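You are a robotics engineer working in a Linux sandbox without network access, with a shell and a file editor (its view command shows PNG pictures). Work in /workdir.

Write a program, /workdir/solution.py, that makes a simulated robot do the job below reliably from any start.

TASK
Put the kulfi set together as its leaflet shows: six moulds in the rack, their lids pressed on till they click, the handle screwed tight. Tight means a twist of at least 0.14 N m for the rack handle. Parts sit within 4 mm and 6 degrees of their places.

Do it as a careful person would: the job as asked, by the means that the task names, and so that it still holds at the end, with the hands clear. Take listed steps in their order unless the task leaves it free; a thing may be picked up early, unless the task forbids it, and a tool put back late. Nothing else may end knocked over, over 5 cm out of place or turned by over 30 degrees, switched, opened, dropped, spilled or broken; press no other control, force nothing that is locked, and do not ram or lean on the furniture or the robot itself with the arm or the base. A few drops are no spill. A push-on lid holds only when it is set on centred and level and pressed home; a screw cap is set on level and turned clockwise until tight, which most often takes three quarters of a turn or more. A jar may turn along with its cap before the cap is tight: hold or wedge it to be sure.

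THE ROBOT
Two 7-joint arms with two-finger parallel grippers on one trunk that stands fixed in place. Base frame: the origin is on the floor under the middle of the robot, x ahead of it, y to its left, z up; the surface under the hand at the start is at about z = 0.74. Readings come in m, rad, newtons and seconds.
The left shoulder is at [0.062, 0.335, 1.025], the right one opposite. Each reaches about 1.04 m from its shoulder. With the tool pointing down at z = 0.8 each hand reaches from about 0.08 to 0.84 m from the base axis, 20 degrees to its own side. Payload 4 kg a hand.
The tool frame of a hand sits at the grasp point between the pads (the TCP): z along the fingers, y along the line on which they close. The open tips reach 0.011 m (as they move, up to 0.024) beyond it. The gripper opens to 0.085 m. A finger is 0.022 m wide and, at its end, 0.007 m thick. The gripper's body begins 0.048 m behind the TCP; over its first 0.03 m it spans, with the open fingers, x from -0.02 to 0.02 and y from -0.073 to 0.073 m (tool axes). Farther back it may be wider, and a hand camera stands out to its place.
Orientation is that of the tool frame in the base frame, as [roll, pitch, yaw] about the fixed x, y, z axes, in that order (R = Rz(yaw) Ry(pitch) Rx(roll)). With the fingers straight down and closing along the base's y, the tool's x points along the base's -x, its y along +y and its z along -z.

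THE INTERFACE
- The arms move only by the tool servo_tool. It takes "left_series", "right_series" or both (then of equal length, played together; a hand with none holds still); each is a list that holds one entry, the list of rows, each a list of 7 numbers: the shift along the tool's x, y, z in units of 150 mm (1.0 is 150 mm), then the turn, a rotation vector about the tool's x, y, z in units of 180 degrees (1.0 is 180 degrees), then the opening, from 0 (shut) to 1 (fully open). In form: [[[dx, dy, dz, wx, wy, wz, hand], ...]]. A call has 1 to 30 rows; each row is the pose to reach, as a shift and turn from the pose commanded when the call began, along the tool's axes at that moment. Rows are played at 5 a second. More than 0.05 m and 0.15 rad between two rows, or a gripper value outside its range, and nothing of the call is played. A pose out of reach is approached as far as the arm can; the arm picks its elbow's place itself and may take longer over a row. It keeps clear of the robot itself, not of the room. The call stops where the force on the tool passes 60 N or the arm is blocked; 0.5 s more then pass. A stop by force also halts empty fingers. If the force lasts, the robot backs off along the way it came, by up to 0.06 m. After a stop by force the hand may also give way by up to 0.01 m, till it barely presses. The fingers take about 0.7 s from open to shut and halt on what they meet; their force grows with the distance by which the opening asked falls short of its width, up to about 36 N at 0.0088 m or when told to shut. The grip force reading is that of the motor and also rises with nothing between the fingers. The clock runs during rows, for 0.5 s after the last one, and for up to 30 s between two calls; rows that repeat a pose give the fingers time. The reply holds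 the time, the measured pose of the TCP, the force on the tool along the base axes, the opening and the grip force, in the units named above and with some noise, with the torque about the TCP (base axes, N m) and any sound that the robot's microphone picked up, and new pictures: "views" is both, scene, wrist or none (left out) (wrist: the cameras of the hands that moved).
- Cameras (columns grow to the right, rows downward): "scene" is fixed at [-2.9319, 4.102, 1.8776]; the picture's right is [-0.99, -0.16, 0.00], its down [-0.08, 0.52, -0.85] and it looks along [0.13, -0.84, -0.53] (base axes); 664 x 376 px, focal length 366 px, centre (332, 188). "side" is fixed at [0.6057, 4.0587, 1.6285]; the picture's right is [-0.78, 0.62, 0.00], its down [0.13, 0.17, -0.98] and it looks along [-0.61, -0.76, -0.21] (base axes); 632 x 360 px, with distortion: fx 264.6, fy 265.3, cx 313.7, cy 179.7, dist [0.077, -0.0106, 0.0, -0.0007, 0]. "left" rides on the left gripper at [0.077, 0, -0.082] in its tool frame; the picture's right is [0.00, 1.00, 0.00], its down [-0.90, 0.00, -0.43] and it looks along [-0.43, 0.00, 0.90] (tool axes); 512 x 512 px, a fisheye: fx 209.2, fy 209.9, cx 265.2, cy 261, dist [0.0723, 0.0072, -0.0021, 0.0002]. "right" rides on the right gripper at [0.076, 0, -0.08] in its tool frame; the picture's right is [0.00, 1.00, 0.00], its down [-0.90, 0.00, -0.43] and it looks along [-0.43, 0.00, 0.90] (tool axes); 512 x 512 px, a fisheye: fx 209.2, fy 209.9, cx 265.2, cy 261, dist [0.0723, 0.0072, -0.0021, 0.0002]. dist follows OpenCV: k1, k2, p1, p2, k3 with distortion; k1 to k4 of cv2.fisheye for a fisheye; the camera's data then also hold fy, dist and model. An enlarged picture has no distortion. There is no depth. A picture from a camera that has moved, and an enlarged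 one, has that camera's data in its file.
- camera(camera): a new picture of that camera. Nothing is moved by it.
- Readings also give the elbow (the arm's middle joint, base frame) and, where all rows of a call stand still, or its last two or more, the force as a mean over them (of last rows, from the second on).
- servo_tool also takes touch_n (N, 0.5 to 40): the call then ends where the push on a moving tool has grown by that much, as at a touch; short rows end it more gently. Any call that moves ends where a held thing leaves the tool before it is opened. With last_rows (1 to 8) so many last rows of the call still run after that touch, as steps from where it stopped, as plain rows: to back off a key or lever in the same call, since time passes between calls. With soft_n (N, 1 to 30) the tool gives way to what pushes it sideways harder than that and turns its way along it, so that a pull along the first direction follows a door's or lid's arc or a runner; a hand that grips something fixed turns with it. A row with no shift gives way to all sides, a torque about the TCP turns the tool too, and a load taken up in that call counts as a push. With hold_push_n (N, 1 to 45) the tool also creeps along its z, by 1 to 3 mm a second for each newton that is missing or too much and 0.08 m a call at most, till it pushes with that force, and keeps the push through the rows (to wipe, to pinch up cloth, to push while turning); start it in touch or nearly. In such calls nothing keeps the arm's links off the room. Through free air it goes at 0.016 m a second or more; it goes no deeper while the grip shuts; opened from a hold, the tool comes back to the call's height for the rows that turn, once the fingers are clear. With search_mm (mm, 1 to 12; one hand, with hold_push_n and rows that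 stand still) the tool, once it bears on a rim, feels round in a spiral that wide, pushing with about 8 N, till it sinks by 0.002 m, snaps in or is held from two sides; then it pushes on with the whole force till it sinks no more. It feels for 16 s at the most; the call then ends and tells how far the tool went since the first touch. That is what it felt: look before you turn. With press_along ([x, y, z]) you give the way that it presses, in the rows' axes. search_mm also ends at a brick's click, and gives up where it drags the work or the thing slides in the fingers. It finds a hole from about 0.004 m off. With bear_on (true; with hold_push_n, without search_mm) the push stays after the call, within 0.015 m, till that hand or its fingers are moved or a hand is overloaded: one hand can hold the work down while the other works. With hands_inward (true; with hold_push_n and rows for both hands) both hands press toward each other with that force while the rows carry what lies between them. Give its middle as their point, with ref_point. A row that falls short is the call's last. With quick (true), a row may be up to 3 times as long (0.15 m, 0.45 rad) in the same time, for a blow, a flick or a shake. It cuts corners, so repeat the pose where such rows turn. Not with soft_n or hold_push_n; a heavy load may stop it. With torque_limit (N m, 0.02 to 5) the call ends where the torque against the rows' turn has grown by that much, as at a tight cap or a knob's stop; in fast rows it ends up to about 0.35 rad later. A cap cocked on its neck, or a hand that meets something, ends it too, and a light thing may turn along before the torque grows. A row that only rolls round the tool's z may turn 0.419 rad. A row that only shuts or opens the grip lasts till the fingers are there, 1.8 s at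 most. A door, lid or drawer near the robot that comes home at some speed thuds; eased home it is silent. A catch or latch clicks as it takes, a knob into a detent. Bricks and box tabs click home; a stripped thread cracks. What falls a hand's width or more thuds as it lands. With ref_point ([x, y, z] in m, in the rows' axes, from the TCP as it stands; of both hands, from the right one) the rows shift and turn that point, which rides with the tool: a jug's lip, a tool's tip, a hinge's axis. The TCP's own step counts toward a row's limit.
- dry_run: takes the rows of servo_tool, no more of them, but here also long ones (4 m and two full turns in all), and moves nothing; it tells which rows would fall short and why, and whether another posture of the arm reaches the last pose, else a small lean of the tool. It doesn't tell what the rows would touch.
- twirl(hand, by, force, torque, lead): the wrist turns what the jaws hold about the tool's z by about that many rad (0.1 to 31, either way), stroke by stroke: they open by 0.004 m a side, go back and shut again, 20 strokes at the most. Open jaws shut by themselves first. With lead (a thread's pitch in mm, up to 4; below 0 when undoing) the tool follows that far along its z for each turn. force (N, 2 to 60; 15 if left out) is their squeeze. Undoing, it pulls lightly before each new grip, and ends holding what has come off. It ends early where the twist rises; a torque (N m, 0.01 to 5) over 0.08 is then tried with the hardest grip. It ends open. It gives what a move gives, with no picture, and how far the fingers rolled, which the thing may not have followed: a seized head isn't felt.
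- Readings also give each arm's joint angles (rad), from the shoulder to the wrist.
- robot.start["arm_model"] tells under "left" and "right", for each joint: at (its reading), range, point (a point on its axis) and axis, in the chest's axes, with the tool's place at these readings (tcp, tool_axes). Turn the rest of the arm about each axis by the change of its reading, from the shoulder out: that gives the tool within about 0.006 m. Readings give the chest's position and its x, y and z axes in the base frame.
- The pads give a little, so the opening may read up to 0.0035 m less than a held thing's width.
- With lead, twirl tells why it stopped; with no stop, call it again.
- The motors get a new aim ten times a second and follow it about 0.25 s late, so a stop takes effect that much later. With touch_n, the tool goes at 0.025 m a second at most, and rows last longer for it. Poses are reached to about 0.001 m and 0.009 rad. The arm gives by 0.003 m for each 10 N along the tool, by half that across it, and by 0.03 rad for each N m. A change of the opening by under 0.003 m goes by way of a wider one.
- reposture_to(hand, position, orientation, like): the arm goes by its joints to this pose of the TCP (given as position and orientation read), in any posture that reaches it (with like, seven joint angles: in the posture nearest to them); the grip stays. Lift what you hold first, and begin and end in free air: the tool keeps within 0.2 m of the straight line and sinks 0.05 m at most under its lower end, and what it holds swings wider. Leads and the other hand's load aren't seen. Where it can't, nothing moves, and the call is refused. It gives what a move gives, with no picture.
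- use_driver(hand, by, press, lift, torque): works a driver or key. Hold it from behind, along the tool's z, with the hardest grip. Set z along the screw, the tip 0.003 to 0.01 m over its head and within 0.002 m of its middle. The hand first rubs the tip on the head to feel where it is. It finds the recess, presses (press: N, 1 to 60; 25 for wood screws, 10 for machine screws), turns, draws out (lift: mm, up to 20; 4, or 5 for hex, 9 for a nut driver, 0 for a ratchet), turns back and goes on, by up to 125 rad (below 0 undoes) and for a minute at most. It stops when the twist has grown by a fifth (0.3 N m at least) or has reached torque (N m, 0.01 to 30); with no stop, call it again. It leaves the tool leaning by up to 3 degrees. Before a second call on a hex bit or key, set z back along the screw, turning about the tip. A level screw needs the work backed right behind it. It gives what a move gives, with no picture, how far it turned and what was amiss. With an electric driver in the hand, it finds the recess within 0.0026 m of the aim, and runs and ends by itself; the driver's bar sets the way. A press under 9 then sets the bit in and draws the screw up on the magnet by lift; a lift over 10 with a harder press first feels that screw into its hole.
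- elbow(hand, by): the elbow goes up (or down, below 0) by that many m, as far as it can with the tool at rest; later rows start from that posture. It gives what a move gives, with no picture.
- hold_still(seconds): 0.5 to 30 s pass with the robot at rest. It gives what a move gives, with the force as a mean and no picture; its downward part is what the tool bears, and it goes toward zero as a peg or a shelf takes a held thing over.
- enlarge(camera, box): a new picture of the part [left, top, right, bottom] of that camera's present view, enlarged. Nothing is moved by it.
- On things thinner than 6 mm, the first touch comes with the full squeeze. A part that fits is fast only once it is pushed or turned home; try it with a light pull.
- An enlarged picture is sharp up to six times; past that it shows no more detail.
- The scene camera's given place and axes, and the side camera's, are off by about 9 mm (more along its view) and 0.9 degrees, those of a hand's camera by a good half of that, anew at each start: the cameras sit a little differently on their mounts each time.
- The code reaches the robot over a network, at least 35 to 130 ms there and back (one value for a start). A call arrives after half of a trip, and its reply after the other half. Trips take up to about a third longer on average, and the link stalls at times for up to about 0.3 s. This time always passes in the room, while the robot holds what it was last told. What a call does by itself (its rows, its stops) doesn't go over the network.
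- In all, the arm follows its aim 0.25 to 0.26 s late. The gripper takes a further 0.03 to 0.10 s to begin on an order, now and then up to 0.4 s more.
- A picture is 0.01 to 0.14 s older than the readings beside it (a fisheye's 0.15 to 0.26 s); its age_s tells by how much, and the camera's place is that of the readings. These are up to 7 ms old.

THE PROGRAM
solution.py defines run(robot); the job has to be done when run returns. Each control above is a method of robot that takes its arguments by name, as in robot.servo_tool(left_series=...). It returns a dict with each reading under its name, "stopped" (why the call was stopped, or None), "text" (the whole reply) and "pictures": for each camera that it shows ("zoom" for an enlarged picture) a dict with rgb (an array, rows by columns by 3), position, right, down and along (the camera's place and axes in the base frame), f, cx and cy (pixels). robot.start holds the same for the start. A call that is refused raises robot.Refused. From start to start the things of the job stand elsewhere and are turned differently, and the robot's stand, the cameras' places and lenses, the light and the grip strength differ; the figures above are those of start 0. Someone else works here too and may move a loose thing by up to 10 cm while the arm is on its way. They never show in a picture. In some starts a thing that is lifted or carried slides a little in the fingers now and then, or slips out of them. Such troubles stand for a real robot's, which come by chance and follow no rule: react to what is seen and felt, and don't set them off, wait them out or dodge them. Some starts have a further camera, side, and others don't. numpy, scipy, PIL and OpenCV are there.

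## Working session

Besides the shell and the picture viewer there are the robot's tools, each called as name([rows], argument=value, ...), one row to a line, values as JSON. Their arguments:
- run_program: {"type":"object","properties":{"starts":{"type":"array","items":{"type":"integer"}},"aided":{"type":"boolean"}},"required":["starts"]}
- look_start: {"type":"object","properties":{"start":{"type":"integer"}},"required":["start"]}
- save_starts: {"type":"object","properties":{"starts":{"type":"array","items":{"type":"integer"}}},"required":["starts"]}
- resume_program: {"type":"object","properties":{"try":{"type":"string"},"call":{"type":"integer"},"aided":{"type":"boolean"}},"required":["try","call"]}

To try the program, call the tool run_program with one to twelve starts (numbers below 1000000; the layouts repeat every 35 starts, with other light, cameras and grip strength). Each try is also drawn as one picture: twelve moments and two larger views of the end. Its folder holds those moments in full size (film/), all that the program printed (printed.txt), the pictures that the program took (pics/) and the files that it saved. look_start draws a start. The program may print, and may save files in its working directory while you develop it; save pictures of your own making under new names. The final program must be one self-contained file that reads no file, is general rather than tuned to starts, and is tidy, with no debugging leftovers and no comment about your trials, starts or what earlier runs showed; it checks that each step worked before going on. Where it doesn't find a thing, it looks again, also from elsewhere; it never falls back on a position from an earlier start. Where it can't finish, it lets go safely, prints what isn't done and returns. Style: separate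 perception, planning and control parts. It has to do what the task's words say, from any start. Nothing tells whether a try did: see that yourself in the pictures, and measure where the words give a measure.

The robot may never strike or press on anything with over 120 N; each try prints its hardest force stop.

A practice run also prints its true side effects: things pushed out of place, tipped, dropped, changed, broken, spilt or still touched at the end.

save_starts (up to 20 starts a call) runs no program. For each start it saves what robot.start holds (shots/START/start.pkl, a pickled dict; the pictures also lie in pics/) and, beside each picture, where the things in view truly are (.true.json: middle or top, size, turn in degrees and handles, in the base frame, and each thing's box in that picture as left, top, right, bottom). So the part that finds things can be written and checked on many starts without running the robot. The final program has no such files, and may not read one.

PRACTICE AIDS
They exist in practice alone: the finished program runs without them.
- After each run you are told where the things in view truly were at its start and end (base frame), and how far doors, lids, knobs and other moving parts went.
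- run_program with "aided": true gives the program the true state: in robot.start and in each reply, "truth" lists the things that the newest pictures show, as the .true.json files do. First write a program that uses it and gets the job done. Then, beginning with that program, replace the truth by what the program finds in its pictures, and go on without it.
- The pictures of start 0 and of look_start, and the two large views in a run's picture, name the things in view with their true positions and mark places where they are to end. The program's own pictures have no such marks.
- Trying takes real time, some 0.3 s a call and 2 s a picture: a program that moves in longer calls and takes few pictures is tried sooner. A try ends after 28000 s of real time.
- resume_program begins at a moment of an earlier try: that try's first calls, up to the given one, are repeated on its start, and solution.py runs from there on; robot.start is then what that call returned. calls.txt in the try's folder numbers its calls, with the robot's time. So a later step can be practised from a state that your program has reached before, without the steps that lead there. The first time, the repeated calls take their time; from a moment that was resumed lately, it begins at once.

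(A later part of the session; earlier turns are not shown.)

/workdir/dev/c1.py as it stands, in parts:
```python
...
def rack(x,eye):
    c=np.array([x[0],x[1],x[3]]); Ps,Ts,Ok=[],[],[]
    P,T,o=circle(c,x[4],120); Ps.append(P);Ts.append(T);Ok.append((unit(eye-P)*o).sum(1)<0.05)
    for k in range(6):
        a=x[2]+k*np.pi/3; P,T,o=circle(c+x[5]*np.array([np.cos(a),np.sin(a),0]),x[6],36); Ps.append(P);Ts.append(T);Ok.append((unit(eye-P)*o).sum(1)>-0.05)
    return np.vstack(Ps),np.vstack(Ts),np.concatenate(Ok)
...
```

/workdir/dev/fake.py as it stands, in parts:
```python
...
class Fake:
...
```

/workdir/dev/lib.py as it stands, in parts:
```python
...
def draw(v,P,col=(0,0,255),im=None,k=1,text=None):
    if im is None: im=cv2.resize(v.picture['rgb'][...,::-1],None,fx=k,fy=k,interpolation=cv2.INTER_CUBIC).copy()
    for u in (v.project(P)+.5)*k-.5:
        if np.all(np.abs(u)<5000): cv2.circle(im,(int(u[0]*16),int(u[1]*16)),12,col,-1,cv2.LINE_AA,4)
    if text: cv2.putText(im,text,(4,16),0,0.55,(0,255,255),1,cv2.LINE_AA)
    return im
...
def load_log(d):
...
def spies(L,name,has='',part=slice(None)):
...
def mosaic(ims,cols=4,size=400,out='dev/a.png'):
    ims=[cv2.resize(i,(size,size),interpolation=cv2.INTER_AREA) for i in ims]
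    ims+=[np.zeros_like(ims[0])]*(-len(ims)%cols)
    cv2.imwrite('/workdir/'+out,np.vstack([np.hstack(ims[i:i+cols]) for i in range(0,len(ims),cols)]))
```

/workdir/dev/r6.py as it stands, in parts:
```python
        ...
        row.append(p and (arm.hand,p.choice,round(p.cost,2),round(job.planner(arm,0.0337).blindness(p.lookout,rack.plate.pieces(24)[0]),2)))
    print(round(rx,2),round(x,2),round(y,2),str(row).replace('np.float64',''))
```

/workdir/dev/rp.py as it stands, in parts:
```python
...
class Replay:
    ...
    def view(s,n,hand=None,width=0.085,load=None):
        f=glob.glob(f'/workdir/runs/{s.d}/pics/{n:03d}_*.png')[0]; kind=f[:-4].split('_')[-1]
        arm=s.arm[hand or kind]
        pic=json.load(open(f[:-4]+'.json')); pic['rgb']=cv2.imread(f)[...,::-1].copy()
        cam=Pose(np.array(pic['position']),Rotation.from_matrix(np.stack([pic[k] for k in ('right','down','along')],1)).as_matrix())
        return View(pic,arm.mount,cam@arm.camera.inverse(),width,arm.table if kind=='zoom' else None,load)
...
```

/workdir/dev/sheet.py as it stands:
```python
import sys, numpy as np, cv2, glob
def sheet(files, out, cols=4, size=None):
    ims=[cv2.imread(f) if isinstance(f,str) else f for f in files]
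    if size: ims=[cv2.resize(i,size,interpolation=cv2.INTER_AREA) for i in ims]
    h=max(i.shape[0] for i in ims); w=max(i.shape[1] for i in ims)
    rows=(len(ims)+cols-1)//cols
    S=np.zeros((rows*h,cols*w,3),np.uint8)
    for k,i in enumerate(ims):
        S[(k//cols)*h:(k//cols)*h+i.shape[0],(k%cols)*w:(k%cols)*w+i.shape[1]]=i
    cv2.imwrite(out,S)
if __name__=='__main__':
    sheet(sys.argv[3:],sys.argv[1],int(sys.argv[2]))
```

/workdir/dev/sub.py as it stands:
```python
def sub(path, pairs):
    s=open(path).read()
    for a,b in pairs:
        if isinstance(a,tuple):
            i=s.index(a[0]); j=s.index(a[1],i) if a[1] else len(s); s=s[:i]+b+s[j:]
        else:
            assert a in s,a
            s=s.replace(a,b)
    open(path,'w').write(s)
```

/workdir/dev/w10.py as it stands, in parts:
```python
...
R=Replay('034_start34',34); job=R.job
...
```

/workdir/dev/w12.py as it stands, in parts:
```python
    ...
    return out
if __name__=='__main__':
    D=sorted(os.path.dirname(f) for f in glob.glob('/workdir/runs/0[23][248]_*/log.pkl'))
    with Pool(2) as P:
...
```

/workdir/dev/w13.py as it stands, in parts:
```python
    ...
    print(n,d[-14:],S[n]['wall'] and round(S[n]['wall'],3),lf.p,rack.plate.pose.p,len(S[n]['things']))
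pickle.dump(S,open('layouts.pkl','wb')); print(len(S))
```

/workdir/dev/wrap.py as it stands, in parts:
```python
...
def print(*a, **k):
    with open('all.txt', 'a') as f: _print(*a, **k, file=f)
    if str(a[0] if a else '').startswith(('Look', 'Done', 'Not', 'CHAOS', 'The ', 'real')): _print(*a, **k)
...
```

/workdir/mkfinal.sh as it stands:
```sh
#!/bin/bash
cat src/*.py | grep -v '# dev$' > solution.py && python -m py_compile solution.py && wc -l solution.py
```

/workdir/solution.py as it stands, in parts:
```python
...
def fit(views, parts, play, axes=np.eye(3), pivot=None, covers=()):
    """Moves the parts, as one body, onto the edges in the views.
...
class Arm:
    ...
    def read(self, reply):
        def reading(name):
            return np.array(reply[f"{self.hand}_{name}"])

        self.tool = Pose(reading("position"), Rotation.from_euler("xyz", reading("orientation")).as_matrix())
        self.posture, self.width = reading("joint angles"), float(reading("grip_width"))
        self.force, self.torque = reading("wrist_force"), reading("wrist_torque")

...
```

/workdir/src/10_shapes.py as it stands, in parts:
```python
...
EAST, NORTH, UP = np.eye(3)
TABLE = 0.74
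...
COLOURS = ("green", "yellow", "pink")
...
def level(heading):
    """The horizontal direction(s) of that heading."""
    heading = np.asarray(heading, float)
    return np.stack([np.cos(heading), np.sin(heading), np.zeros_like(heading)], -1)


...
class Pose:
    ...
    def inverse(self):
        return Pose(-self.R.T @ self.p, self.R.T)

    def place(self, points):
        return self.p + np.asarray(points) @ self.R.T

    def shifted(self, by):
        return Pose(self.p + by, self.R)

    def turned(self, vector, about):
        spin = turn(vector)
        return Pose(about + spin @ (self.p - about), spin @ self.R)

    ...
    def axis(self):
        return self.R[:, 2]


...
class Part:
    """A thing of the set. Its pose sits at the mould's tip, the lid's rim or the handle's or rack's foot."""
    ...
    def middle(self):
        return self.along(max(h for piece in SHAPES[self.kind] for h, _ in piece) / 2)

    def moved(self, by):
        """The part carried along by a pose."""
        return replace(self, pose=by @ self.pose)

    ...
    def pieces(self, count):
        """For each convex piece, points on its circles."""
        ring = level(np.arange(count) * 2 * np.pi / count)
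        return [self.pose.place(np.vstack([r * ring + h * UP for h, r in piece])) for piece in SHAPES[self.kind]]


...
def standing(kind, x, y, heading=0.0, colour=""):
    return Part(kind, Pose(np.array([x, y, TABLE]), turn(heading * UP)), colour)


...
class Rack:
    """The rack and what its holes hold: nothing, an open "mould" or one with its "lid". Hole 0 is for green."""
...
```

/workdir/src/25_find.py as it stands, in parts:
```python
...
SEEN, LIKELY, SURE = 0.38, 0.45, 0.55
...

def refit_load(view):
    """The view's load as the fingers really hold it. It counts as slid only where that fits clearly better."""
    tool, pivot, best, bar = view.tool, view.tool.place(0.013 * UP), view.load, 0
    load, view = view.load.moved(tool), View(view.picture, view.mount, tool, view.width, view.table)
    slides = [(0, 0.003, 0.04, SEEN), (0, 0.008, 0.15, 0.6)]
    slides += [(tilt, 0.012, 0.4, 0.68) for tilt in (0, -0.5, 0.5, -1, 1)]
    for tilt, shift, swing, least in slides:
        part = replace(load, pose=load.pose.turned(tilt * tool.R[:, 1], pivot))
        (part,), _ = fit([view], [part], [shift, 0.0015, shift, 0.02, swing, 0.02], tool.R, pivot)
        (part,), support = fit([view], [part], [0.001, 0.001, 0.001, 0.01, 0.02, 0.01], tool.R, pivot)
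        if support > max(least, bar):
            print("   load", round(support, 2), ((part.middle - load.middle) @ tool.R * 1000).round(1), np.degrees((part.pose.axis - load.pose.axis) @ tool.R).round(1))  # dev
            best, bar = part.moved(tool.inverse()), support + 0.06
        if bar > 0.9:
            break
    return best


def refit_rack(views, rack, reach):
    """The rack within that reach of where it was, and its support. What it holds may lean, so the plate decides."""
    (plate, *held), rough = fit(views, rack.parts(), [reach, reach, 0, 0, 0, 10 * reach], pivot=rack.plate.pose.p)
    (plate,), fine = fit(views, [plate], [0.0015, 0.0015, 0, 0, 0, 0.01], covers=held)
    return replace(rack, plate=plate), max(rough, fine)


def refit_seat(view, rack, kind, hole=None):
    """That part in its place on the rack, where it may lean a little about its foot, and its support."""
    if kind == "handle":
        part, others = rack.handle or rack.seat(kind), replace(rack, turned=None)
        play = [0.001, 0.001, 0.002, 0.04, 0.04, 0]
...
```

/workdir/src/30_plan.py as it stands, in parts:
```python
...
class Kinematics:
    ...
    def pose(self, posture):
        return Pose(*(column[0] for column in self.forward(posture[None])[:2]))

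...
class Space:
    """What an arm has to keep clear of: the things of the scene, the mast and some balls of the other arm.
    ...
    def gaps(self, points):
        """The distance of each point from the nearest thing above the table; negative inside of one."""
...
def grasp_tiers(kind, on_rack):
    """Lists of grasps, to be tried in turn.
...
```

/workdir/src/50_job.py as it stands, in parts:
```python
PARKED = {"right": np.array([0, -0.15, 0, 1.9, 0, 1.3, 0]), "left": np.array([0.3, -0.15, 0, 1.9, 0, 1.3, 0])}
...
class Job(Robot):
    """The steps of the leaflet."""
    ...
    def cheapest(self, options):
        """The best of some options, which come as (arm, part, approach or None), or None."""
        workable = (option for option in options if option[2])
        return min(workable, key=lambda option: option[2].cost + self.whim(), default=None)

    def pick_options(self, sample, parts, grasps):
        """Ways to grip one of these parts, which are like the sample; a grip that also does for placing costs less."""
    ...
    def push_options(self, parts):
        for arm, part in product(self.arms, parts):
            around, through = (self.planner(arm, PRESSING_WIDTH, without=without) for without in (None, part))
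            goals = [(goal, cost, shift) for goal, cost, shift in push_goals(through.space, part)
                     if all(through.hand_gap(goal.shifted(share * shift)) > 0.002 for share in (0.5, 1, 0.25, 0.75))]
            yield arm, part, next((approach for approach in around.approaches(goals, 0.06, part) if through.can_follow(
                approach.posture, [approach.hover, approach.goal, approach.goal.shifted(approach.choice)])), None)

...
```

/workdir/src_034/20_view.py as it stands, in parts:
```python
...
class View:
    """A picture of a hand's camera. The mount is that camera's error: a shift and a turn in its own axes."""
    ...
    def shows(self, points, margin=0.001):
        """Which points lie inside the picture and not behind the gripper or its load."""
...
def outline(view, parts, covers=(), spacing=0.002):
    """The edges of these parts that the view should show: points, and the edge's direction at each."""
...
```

```bash
cd /workdir/dev && cat > w14.py <<'E'
from lib import *
from fake import Fake
from multiprocessing import Pool
S=pickle.load(open('layouts.pkl','rb'))
def make(seed):
    rng=np.random.default_rng(seed); n=list(S)[seed%len(S)]; s=S[n]
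    job=Job(Fake(n)); sc=job.scene
    for a in job.arms: a.posture=PARKED[a.hand]
    sc.wall=s['wall']; sc.leaflet=Pose(*s['lf'])
    parts=[standing('handle',*c[:2]) if 'handle' in k else standing('lid',*c[:2],colour=k.split()[0]) for k,c in s['things'] if 'lid' in k or 'handle' in k]
    part=parts[rng.integers(len(parts))]; others=[p for p in parts if p is not part]
    sc.rack=Rack(Part('rack',Pose(*s['rack']))); sc.loose=others
    sp=Space(sc,np.zeros((0,4)))
    for _ in range(100):
        m=part.moved(Pose(rng.uniform(0.04,0.1)*level(rng.uniform(0,6.28))))
        if sp.gaps(np.vstack(m.pieces(16))*[1,1,0]+[0,0,TABLE-0.05]).min()>0.012 and sp.gaps(np.vstack(m.pieces(16))).min()>0.005: break
    stage=COLOURS.index(m.colour) if m.colour else 3
    sc.rack=replace(sc.rack,holes=tuple('lid' if h%3<stage or h==stage else 'mould' for h in range(6)))
    sc.loose=[m]+[p for p in others if p.kind=='handle' or COLOURS.index(p.colour)>stage]
    return n,job,m
def one(seed):
    n,job,m=make(seed)
    for k,grasps in enumerate(grasp_tiers(m.kind,False)):
        if job.cheapest(job.pick_options(m,[m],grasps)): return seed,f'pick{k}'
    res='push' if job.cheapest(job.push_options([m])) else 'NONE'
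    keep=job.scene.loose; job.scene.loose=[m]
    alone=any(job.cheapest(job.pick_options(m,[m],g)) for g in grasp_tiers(m.kind,False))
    sc=job.scene
    print(seed,n,res,'alone' if alone else '-',m.name,m.middle.round(3),'wall',round(m.middle[1]-sc.wall,3),'leaflet',sc.leaflet.inverse().place(m.middle)[:2].round(3),'rack',(m.middle-sc.rack.plate.pose.p)[:2].round(3),[(p.name,(p.middle-m.middle)[:2].round(3).tolist()) for p in keep if p is not m and np.linalg.norm(p.middle-m.middle)<0.13],flush=True)
    return seed,res
if __name__=='__main__':
    import collections
    with Pool(2) as P: R=P.map(one,eval(sys.argv[1]),4)
    print(collections.Counter(r for _,r in R))
E
export OMP_NUM_THREADS=1 OPENBLAS_NUM_THREADS=1; time timeout 570 python w14.py 'range(700)'
```

```text
311 32 NONE - pink lid [ 0.785 -0.164  0.747] wall 0.326 leaflet [-0.124 -0.036] rack [ 0.117 -0.056] [('handle', [0.052, -0.074])]
529 34 NONE alone yellow lid [ 0.893 -0.458  0.747] wall 0.03 leaflet [-0.034 -0.297] rack [ 0.195 -0.337] []
Counter({'pick0': 698, 'NONE': 2})
real	4m14.456s
user	8m19.294s
sys	0m2.395s
```

```bash
cd /workdir && ./mkfinal.sh && diff solution_034.py solution.py; awk 'length>120' solution.py; python -m pyflakes solution.py 2>&1 | head; grep -n -E "# dev|open\(|pickle|globals" solution.py
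```

```text
2155 solution.py
178a179,186
> def past_posts(eye, points, posts):
>     """Which points can be seen from the eye, with a margin, past those of the posts that stand well above them."""
>     posts = posts[posts[:, 3] > points[:, 2].max() + 0.02]
>     rays = (points + np.linspace(0.05, 0.8, 16)[:, None, None] * (eye - points)).reshape(-1, 3)
>     inside = (cdist(rays[:, :2], posts[:, :2]) < posts[:, 2] + 0.005) & (rays[:, 2:] < posts[:, 3] + 0.005)
>     return ~inside.any(1).reshape(-1, len(points)).any(0)
> 
> 
650,651c658,659
< def tones_in(views, part):
<     """For each view that shows the part, the low, middle and high tones inside its outline."""
---
> def tones_in(views, part, covers):
>     """For each view that shows the part past the covers, the low, middle and high tones inside its outline."""
654c662,663
<     tones = [view.tone(points[None])[0][view.shows(points)] for view in views]
---
>     posts = np.reshape([post for cover in covers for post in posts_of(cover)], (-1, 4))
>     tones = [view.tone(points[None])[0][view.shows(points) & past_posts(view.eye, points, posts)] for view in views]
658c667
< def colour_of(views, part):
---
> def colour_of(views, part, covers=()):
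660c669
<     return max([(0, "")] + [(likeness(tone, colour), colour) for _, tone, _ in tones_in(views, part)
---
>     return max([(0, "")] + [(likeness(tone, colour), colour) for _, tone, _ in tones_in(views, part, covers)
664c673
< def looks_like(views, part):
---
> def looks_like(views, part, covers=()):
666c675
<     for low, tone, high in tones_in(views, part)[:1]:
---
>     for low, tone, high in tones_in(views, part, covers)[:1]:
669c678
<             return even and colour_of(views, part) in ("", part.colour)
---
>             return even and colour_of(views, part, covers) in ("", part.colour)
673a683,690
> def overflow(view, lid):
>     """The share of a lid's outline with the lid's colour beyond it, which tells of a taller thing in its place."""
>     sight = unit(lid.middle - view.eye)
>     points, _ = strung(hull_of(view, lid.pieces(24)[0]), 0.004, sight)
>     ring = points + 0.007 * unit(np.cross(sight, np.cross(points - lid.middle, sight)))
>     return np.mean([likeness(tone, lid.colour) > 0 for tone in view.tone(ring[None])[0]] & view.shows(ring))
> 
> 
691c708
<     return part, support * (part.middle[2] > TABLE + PLATE_HEIGHT or looks_like(views, part))
---
>     return part, support * (part.middle[2] > TABLE + PLATE_HEIGHT or looks_like(views, part, covers))
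694,695c711,712
< def seek_nearby(view, part, covers):
<     """The part as a close view shows it near where it was, and its support.
---
> def seek_nearby(views, part, covers, hopeless=-1.0):
>     """The part as the views show it near where it was thought to be, and its support.
697c714
<     A highlight or a shadow can pass for an edge, so after a middling fit it is sought from all sides.
---
>     A highlight or a shadow can pass for an edge, so unless the fit is good or hopeless it is sought from all sides.
699,700c716,717
<     first = refit([view], part, 0.008, covers)
<     if first[1] > SURE + 0.05:
---
>     first = refit(views, part, 0.007, covers)
>     if not hopeless < first[1] < SURE + 0.05:
703c720
<     fits = [refit([view], part.moved(Pose(axes @ [along, aside, 0])), 0.006, covers)
---
>     fits = [refit(views, part.moved(Pose(axes @ [along, aside, 0])), 0.006, covers)
705c722,724
<     return max([first, *(entry for entry in fits if entry[1] > LIKELY)], key=lambda entry: entry[1])
---
>     fits = [(seen, support) for seen, support in fits
>             if support > LIKELY and share_in_sight(views[0], seen, covers) > 0.5]
>     return max([first, *fits], key=lambda entry: entry[1])
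712,713c731,735
<     for shift, swing, least in ((0.003, 0.04, SEEN), (0.008, 0.15, 0.6), (0.012, 0.5, 0.68)):
<         (part,), _ = fit([view], [load], [shift, 0.0015, shift, 0.02, swing, 0.02], tool.R, pivot)
---
>     slides = [(0, 0.003, 0.04, SEEN), (0, 0.008, 0.15, 0.6)]
>     slides += [(tilt, 0.012, 0.4, 0.68) for tilt in (0, -0.5, 0.5, -1, 1)]
>     for tilt, shift, swing, least in slides:
>         part = replace(load, pose=load.pose.turned(tilt * tool.R[:, 1], pivot))
>         (part,), _ = fit([view], [part], [shift, 0.0015, shift, 0.02, swing, 0.02], tool.R, pivot)
815,816c837,839
<     """Where a tone isn't that of the table, in light or in shade."""
<     return (np.abs(tone[..., 1]) > 0.12) | (tone[..., 2] > 0.08) | (tone[..., 2] < -0.25)
---
>     """Where a tone isn't that of the table, in light, in shade or with its pale sheen."""
>     sheen = 0.25 * tone[..., 0].clip(0, 0.15)
>     return (np.abs(tone[..., 1]) > 0.12) | (tone[..., 2] > 0.08 + sheen) | (tone[..., 2] < -0.25)
845c868,871
<             found.append(refit(seen[:2], draft, 0.006, scene.rack.parts()))
---
>             part, support = seek_nearby(seen[:2], draft, scene.rack.parts(), hopeless=SEEN)
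>             if part.kind == "lid":
>                 support -= 1.5 * np.mean([overflow(view, part) for view in seen])
>             found.append((part, support))
930c956
<         return support - 0.1 * among_clutter - 0.15 * sum(coincide(part, other) for other in scene.doubted)
---
>         return support - 0.1 * among_clutter - 0.15 * min(2, sum(coincide(part, other) for other in scene.doubted))
1135,1136c1161,1164
<         """A cost for a pose from which the gripper hides most of the watched points."""
<         seen = past_fingers(CAMERA_IN_TOOL, tool.inverse().place(watched), self.width, 0.001)
---
>         """A cost for a pose from which the gripper hides most of the rack, or a tall thing some of a loose part."""
>         if watched.kind != "rack":
>             return 6 * np.mean(~past_posts(tool.place(CAMERA_IN_TOOL), watched.pieces(8)[0], self.space.posts))
>         seen = past_fingers(CAMERA_IN_TOOL, tool.inverse().place(watched.pieces(24)[0]), self.width, 0.001)
1157c1185
<         The watched points are those that the camera should see from the lookout.
---
>         The watched part is the one that the camera should see from the lookout.
1721c1749
<             found = find_on_table(views, scene, wanted)
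---
>             found += find_on_table(views, scene, wanted)
1751c1779
<     def measure_loose(self, arm, part):
---
>     def measure_loose(self, arm, part, least_support=SEEN):
1755,1756c1783,1784
<         seen, support = seek_nearby(arm.look(part.middle, 0.06), part, covers)
<         if support < SEEN:
---
>         seen, support = seek_nearby([arm.look(part.middle, 0.06)], part, covers)
>         if support < least_support:
1800,1801c1828,1829
<         goals, rim = place_goals(load, places_for(self.scene.rack, load)), self.scene.rack.plate.pieces(24)[0]
<         return self.planner(arm, grasp.ajar, load).best(goals, grasp.stand_off, watched=rim)
---
>         goals = place_goals(load, places_for(self.scene.rack, load))
>         return self.planner(arm, grasp.ajar, load).best(goals, grasp.stand_off, watched=self.scene.rack.plate)
1818c1846
<                 yield arm, part, planner.best(goals, PICK_STAND_OFF)
---
>                 yield arm, part, planner.best(goals, PICK_STAND_OFF, watched=part)
1825c1853
<             yield arm, part, next((approach for approach in around.approaches(goals, 0.06) if through.can_follow(
---
>             yield arm, part, next((approach for approach in around.approaches(goals, 0.06, part) if through.can_follow(
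1873c1901,1904
<         """Pushes a part along with the shut fingertips and draws them back. It has to be found anew after that."""
---
>         """Pushes a part along with the shut fingertips and draws them back. It has to be found anew after that.
> 
>         No grip will tell whether it is the right thing, so the close look must leave no doubt.
>         """
1877c1908
<         self.measure_loose(arm, part)
---
>         self.measure_loose(arm, part, SURE)
python3.13: No module named pyflakes
```

```bash
cd /workdir/dev && cat > w15.py <<'E'
from lib import *
import lib
from multiprocessing import Pool
cv2.setNumThreads(1)
lib.print=lambda *a,**k:0
def one(d):
    L=load_log(d); out=[]
    for (v,),res in spies(L,'refit_load'):
        new=refit_load(v); ang=np.degrees(np.arccos(min(1,new.pose.axis@res.pose.axis))); dist=np.linalg.norm(new.middle-res.middle)*1000
        im=None
        if ang>2.5 or dist>2:
            w=View(v.picture,v.mount,v.tool,v.width,v.table)
            im=draw(w,outline(w,[res.moved(v.tool)])[0],(255,0,0),draw(w,outline(w,[new.moved(v.tool)])[0],text=f'{d[-12:]} {ang:.0f} {dist:.1f}'))
        # a belief that is off by a turn about the closing line
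        rng=np.random.default_rng(v.index); t=rng.choice([-1,1])*rng.uniform(0.3,1.0)
        off=replace(res,pose=res.pose.turned(t*NORTH,0.013*UP).shifted(rng.uniform(-.005,.005,3)*[1,0,1]))
        back=refit_load(View(v.picture,v.mount,v.tool,v.width,v.table,off))
        out.append((res.kind,ang,dist,im,t,np.degrees(np.arccos(min(1,back.pose.axis@res.pose.axis)))))
    return out
if __name__=='__main__':
    D=sorted(os.path.dirname(f) for f in glob.glob('/workdir/runs/0[23][248]_*/log.pkl'))
    with Pool(2) as P: R=sum(P.map(one,D,1),[])
    print(len(R),[(r[0],round(r[1],1),round(r[2],1)) for r in R if r[3] is not None])
    for k in ('mould','lid','handle'):
        A=[r for r in R if r[0]==k]; print(k,len(A),'not recovered',[(round(r[4],2),int(r[5])) for r in A if r[5]>5])
    ims=[r[3] for r in R if r[3] is not None]
    if ims: mosaic(ims[:12],4,330)
E
export OMP_NUM_THREADS=1 OPENBLAS_NUM_THREADS=1; timeout 570 python w15.py | sed 's/np.float64//g'
```

```text
667 [('mould', (0.1), (2.0)), ('mould', (3.5), (3.4)), ('mould', (1.0), (2.0)), ('mould', (3.8), (6.5)), ('mould', (1.9), (4.2)), ('mould', (73.3), (49.5)), ('mould', (0.2), (2.3))]
mould 329 not recovered [((0.68), 22), ((0.71), 17), ((0.95), 30), ((0.75), 42), ((-0.72), 22), ((-0.69), 39), ((0.85), 71), ((0.71), 32), ((-0.8), 46), ((-0.4), 23), ((0.52), 30), ((-0.68), 38), ((-0.4), 104), ((0.71), 34), ((0.71), 39)]
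lid 290 not recovered [((0.91), 19), ((-0.69), 15), ((-0.61), 22)]
handle 48 not recovered [((-0.83), 19), ((0.87), 49), ((0.77), 44), ((-0.3), 19), ((0.83), 47), ((0.31), 17), ((0.75), 42), ((0.47), 26), ((-0.73), 41)]
```

View /workdir/dev/a.png

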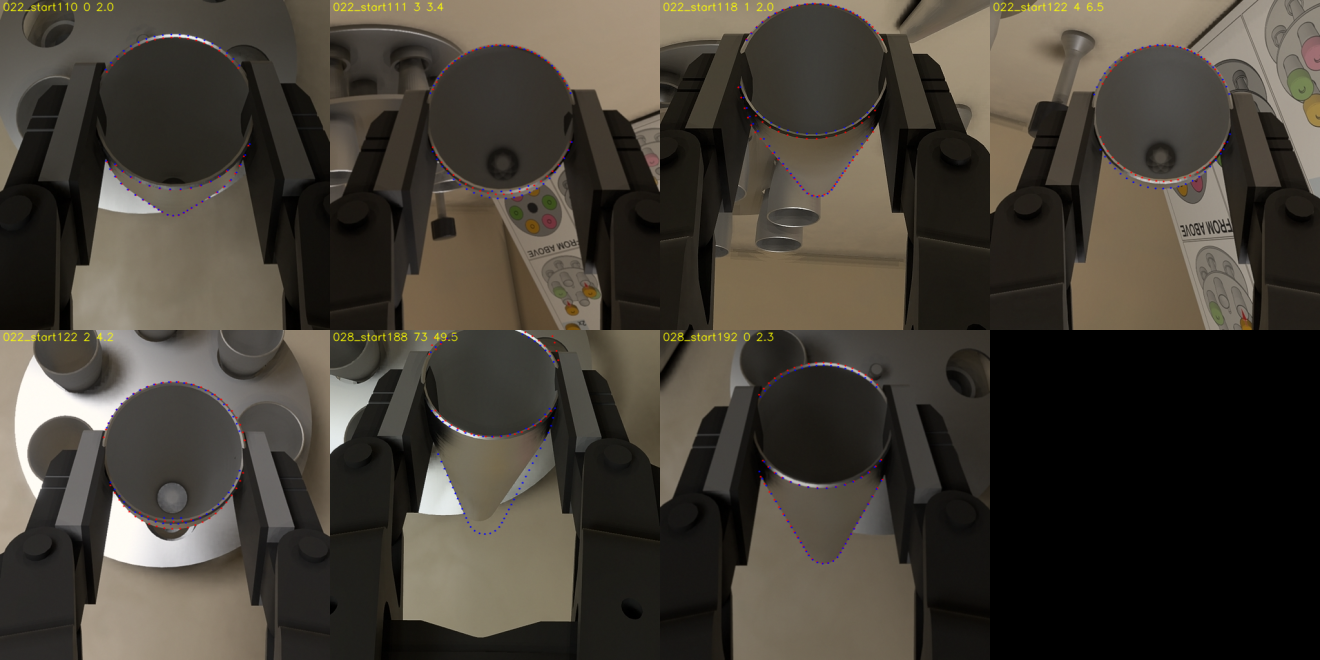

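```bash
cd /workdir/dev && cat > ed.py <<'E'
from sub import sub
sub('/workdir/src/25_find.py',[
('''    slides = [(0, 0.003, 0.04, SEEN), (0, 0.008, 0.15, 0.6)]
    slides += [(tilt, 0.012, 0.4, 0.68) for tilt in (0, -0.5, 0.5, -1, 1)]
    for tilt, shift, swing, least in slides:
''','''    slides = [(0, 0.003, 0.04, SEEN), (0, 0.008, 0.15, 0.6), (0, 0.012, 0.5, 0.68)]
    tumbles = [(tilt, 0.012, 0.3, 0.8) for tilt in (-0.4, 0.4, -0.8, 0.8)]
    for tilt, shift, swing, least in slides + tumbles:
'''),
('''        if support > max(least, bar):
''','''        if support > max(least, bar) and (not tilt or view.shows(part.pose.p[None])[0]):
'''),
])
E
python ed.py; export OMP_NUM_THREADS=1 OPENBLAS_NUM_THREADS=1; timeout 450 python w15.py | sed 's/np.float64//g' | cut -c1-700; timeout 100 python w10.py | grep -E "^(317|351|410)"
```

```text
667 [('mould', (3.2), (3.4)), ('mould', (3.7), (6.4)), ('mould', (0.3), (2.1))]
mould 329 not recovered [((0.89), 50), ((-0.63), 36), ((-0.83), 47), ((-0.96), 54), ((-0.65), 36), ((0.95), 31), ((0.71), 41), ((-0.51), 28), ((0.55), 30), ((-0.85), 48), ((0.93), 53), ((0.79), 43), ((-0.83), 77), ((0.68), 22), ((0.71), 20), ((-0.96), 54), ((0.95), 30), ((0.52), 33), ((0.43), 24), ((0.61), 34), ((-0.92), 97), ((0.57), 31), ((0.66), 37), ((-0.91), 52), ((-0.62), 35), ((0.81), 34), ((0.75), 42), ((0.62), 35), ((0.91), 52), ((0.57), 33), ((-0.69), 39), ((0.85), 71), ((0.71), 32), ((0.95), 54), ((0.65), 37), ((0.7), 40), ((-0.95), 54), ((0.87), 49), ((0.62), 34), ((0.68), 39), ((0.81), 43), ((0.81), 46), ((-0.99), 56), ((-0.4), 23), ((0.78), 41), ((0.52), 30), ((-0.68), 38), ((0
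lid 290 not recovered [((-0.69), 15), ((-0.9), 51), ((-0.45), 25), ((-0.93), 53), ((-0.94), 53), ((-0.93), 52), ((-0.97), 55)]
handle 48 not recovered [((-0.83), 47), ((0.87), 49), ((-0.99), 56), ((0.83), 47), ((-0.47), 28), ((-0.61), 35), ((0.77), 44), ((-0.37), 21), ((0.83), 47), ((0.9), 51), ((-0.31), 15), ((0.71), 40), ((-0.3), 19), ((-0.97), 55), ((-0.66), 37), ((0.74), 42), ((-0.61), 34), ((0.73), 42), ((0.69), 39), ((0.47), 26), ((0.61), 35)]
317 0.20321011543273926 1.0771964487632009e-14
351 0.14761114120483398 47.87138423777154
410 0.1459946632385254 47.30230959190699
```

```bash
cd /workdir/dev && cat > ed.py <<'E'
from sub import sub
sub('/workdir/src/25_find.py',[
('''[(tilt, 0.012, 0.3, 0.8) for tilt in (-0.4, 0.4, -0.8, 0.8)]''','''[(way * tilt, 0.01, 0.2, 0.8) for tilt in (0.3, 0.5, 0.7, 0.9) for way in (-1, 1)]'''),
])
E
python ed.py; export OMP_NUM_THREADS=1 OPENBLAS_NUM_THREADS=1; sed -i "s/'not recovered',\[\(.*\)\])$/'not recovered',len([\1]))/" w15.py; timeout 450 python w15.py | sed 's/np.float64//g' | cut -c1-500; timeout 100 python w10.py | grep -E "^(317|351|410)"
```

```text
667 [('mould', (22.6), (15.8)), ('mould', (2.0), (3.9)), ('handle', (3.4), (2.6)), ('mould', (0.3), (2.1))]
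mould 329 not recovered 41
lid 290 not recovered 5
handle 48 not recovered 16
317 0.30054402351379395 47.94087084932366
351 0.2135157585144043 47.86811784876907
410 0.20990228652954102 47.30438952476136
```

View /workdir/dev/a.png

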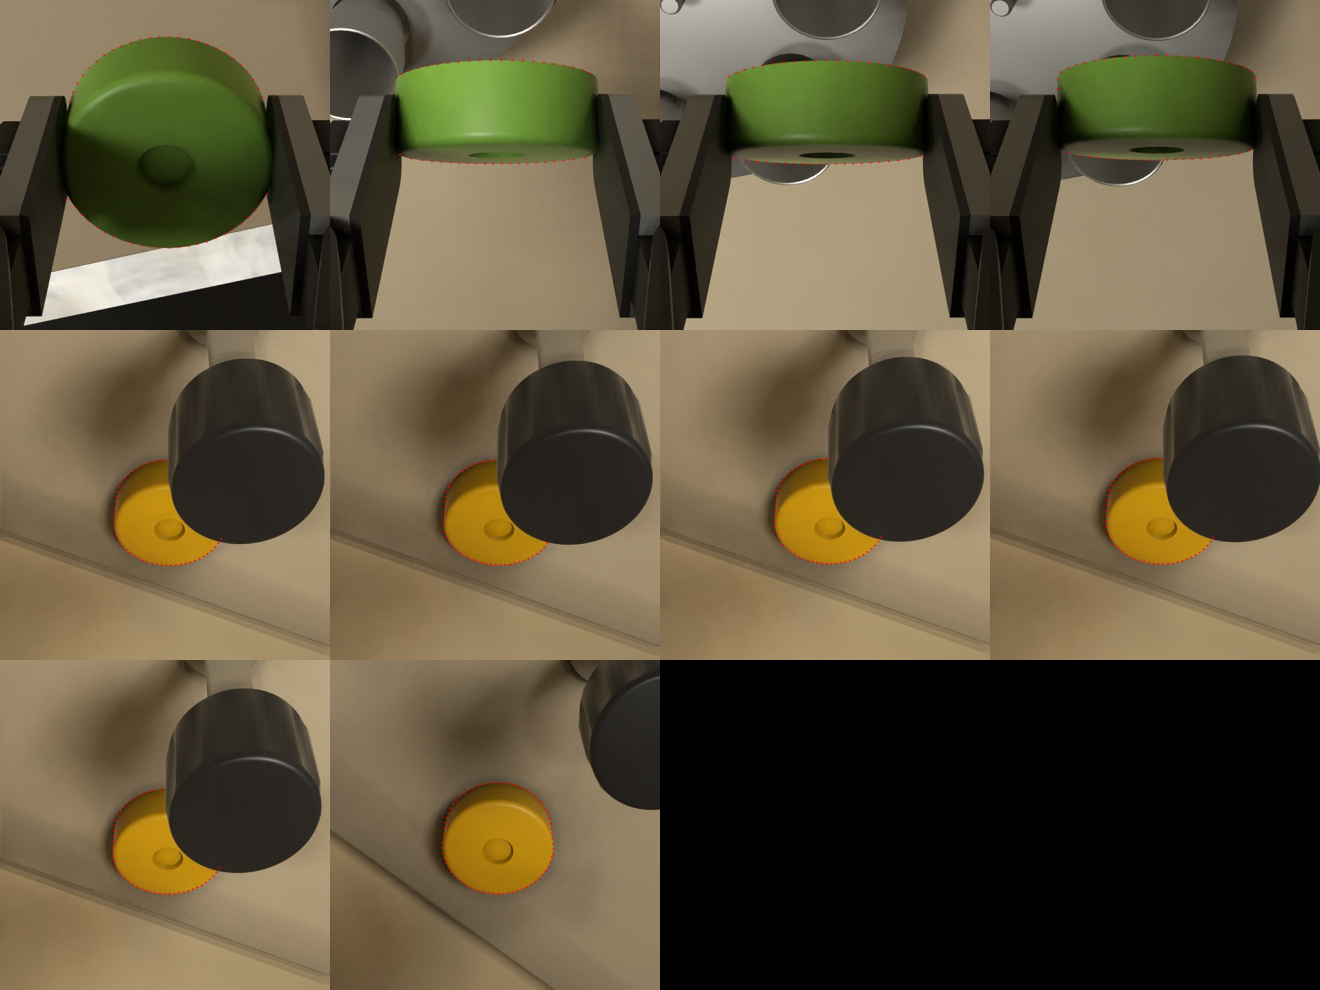

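```bash
cd /workdir/dev && cat > ed.py <<'E'
from sub import sub
sub('/workdir/src/25_find.py',[
(('def refit_load(view):','def refit_rack('),'''def refit_load(view):
    """The view's load as the fingers really hold it.

    It counts as slid only where that fits clearly better, and as tumbled only where no slide fits well.
    """
    def refitted(tilt, shift, swing):
        part = replace(load, pose=load.pose.turned(tilt * tool.R[:, 1], pivot))
        (part,), _ = fit([view], [part], [shift, 0.0015, shift, 0.02, swing, 0.02], tool.R, pivot)
        (part,), support = fit([view], [part], [0.001, 0.001, 0.001, 0.01, 0.02, 0.01], tool.R, pivot)
        return part, support

    tool, pivot = view.tool, view.tool.place(0.013 * UP)
    load, view = view.load.moved(tool), View(view.picture, view.mount, tool, view.width, view.table)
    best, bar = load, 0
    for shift, swing, least in ((0.003, 0.04, SEEN), (0.008, 0.15, 0.6), (0.012, 0.5, 0.68)):
        part, support = refitted(0, shift, swing)
        if support > max(least, bar):
            best, bar = part, support + 0.06
        if bar > 0.9:
            break
    for tilt in (-0.3, 0.3, -0.5, 0.5, -0.7, 0.7, -0.9, 0.9) if bar < 0.66 else ():
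        part, support = refitted(tilt, 0.01, 0.2)
        if support > max(0.8, bar) and view.shows(part.pose.p[None])[0]:
            best, bar = part, support + 0.06
    print("   load", round(bar - 0.06, 2), ((best.middle - load.middle) @ tool.R * 1000).round(1), np.degrees((best.pose.axis - load.pose.axis) @ tool.R).round(1))  # dev
    return best.moved(tool.inverse())


'''),
])
E
python ed.py; export OMP_NUM_THREADS=1 OPENBLAS_NUM_THREADS=1; timeout 450 python w15.py | sed 's/np.float64//g' | cut -c1-500; timeout 100 python w10.py | grep -E "^(317|351|410)"; cd .. && ./mkfinal.sh;  awk 'length>120' solution.py;  grep -n -E "# dev|open\(|pickle|globals" solution.py
```

```text
667 []
mould 329 not recovered 56
lid 290 not recovered 14
handle 48 not recovered 17
317 0.38033246994018555 47.94087084932366
351 0.37546277046203613 47.86811784876907
410 0.3781545162200928 47.30438952476136
2165 solution.py
```

```bash
cd /workdir && ./mkfinal.sh; cp -r src src_035 2>/dev/null; cp solution.py solution_035.py; wc -l solution.py; python -c "import ast;ast.parse(open('solution.py').read())"; grep -n "open(\|pickle\|all.txt" solution.py | head; ls runs | tail -5
```

```text
2165 solution.py
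2165 solution.py
034_start7012
034_start7015
034_start7018
034_start7023
034_start7029
```

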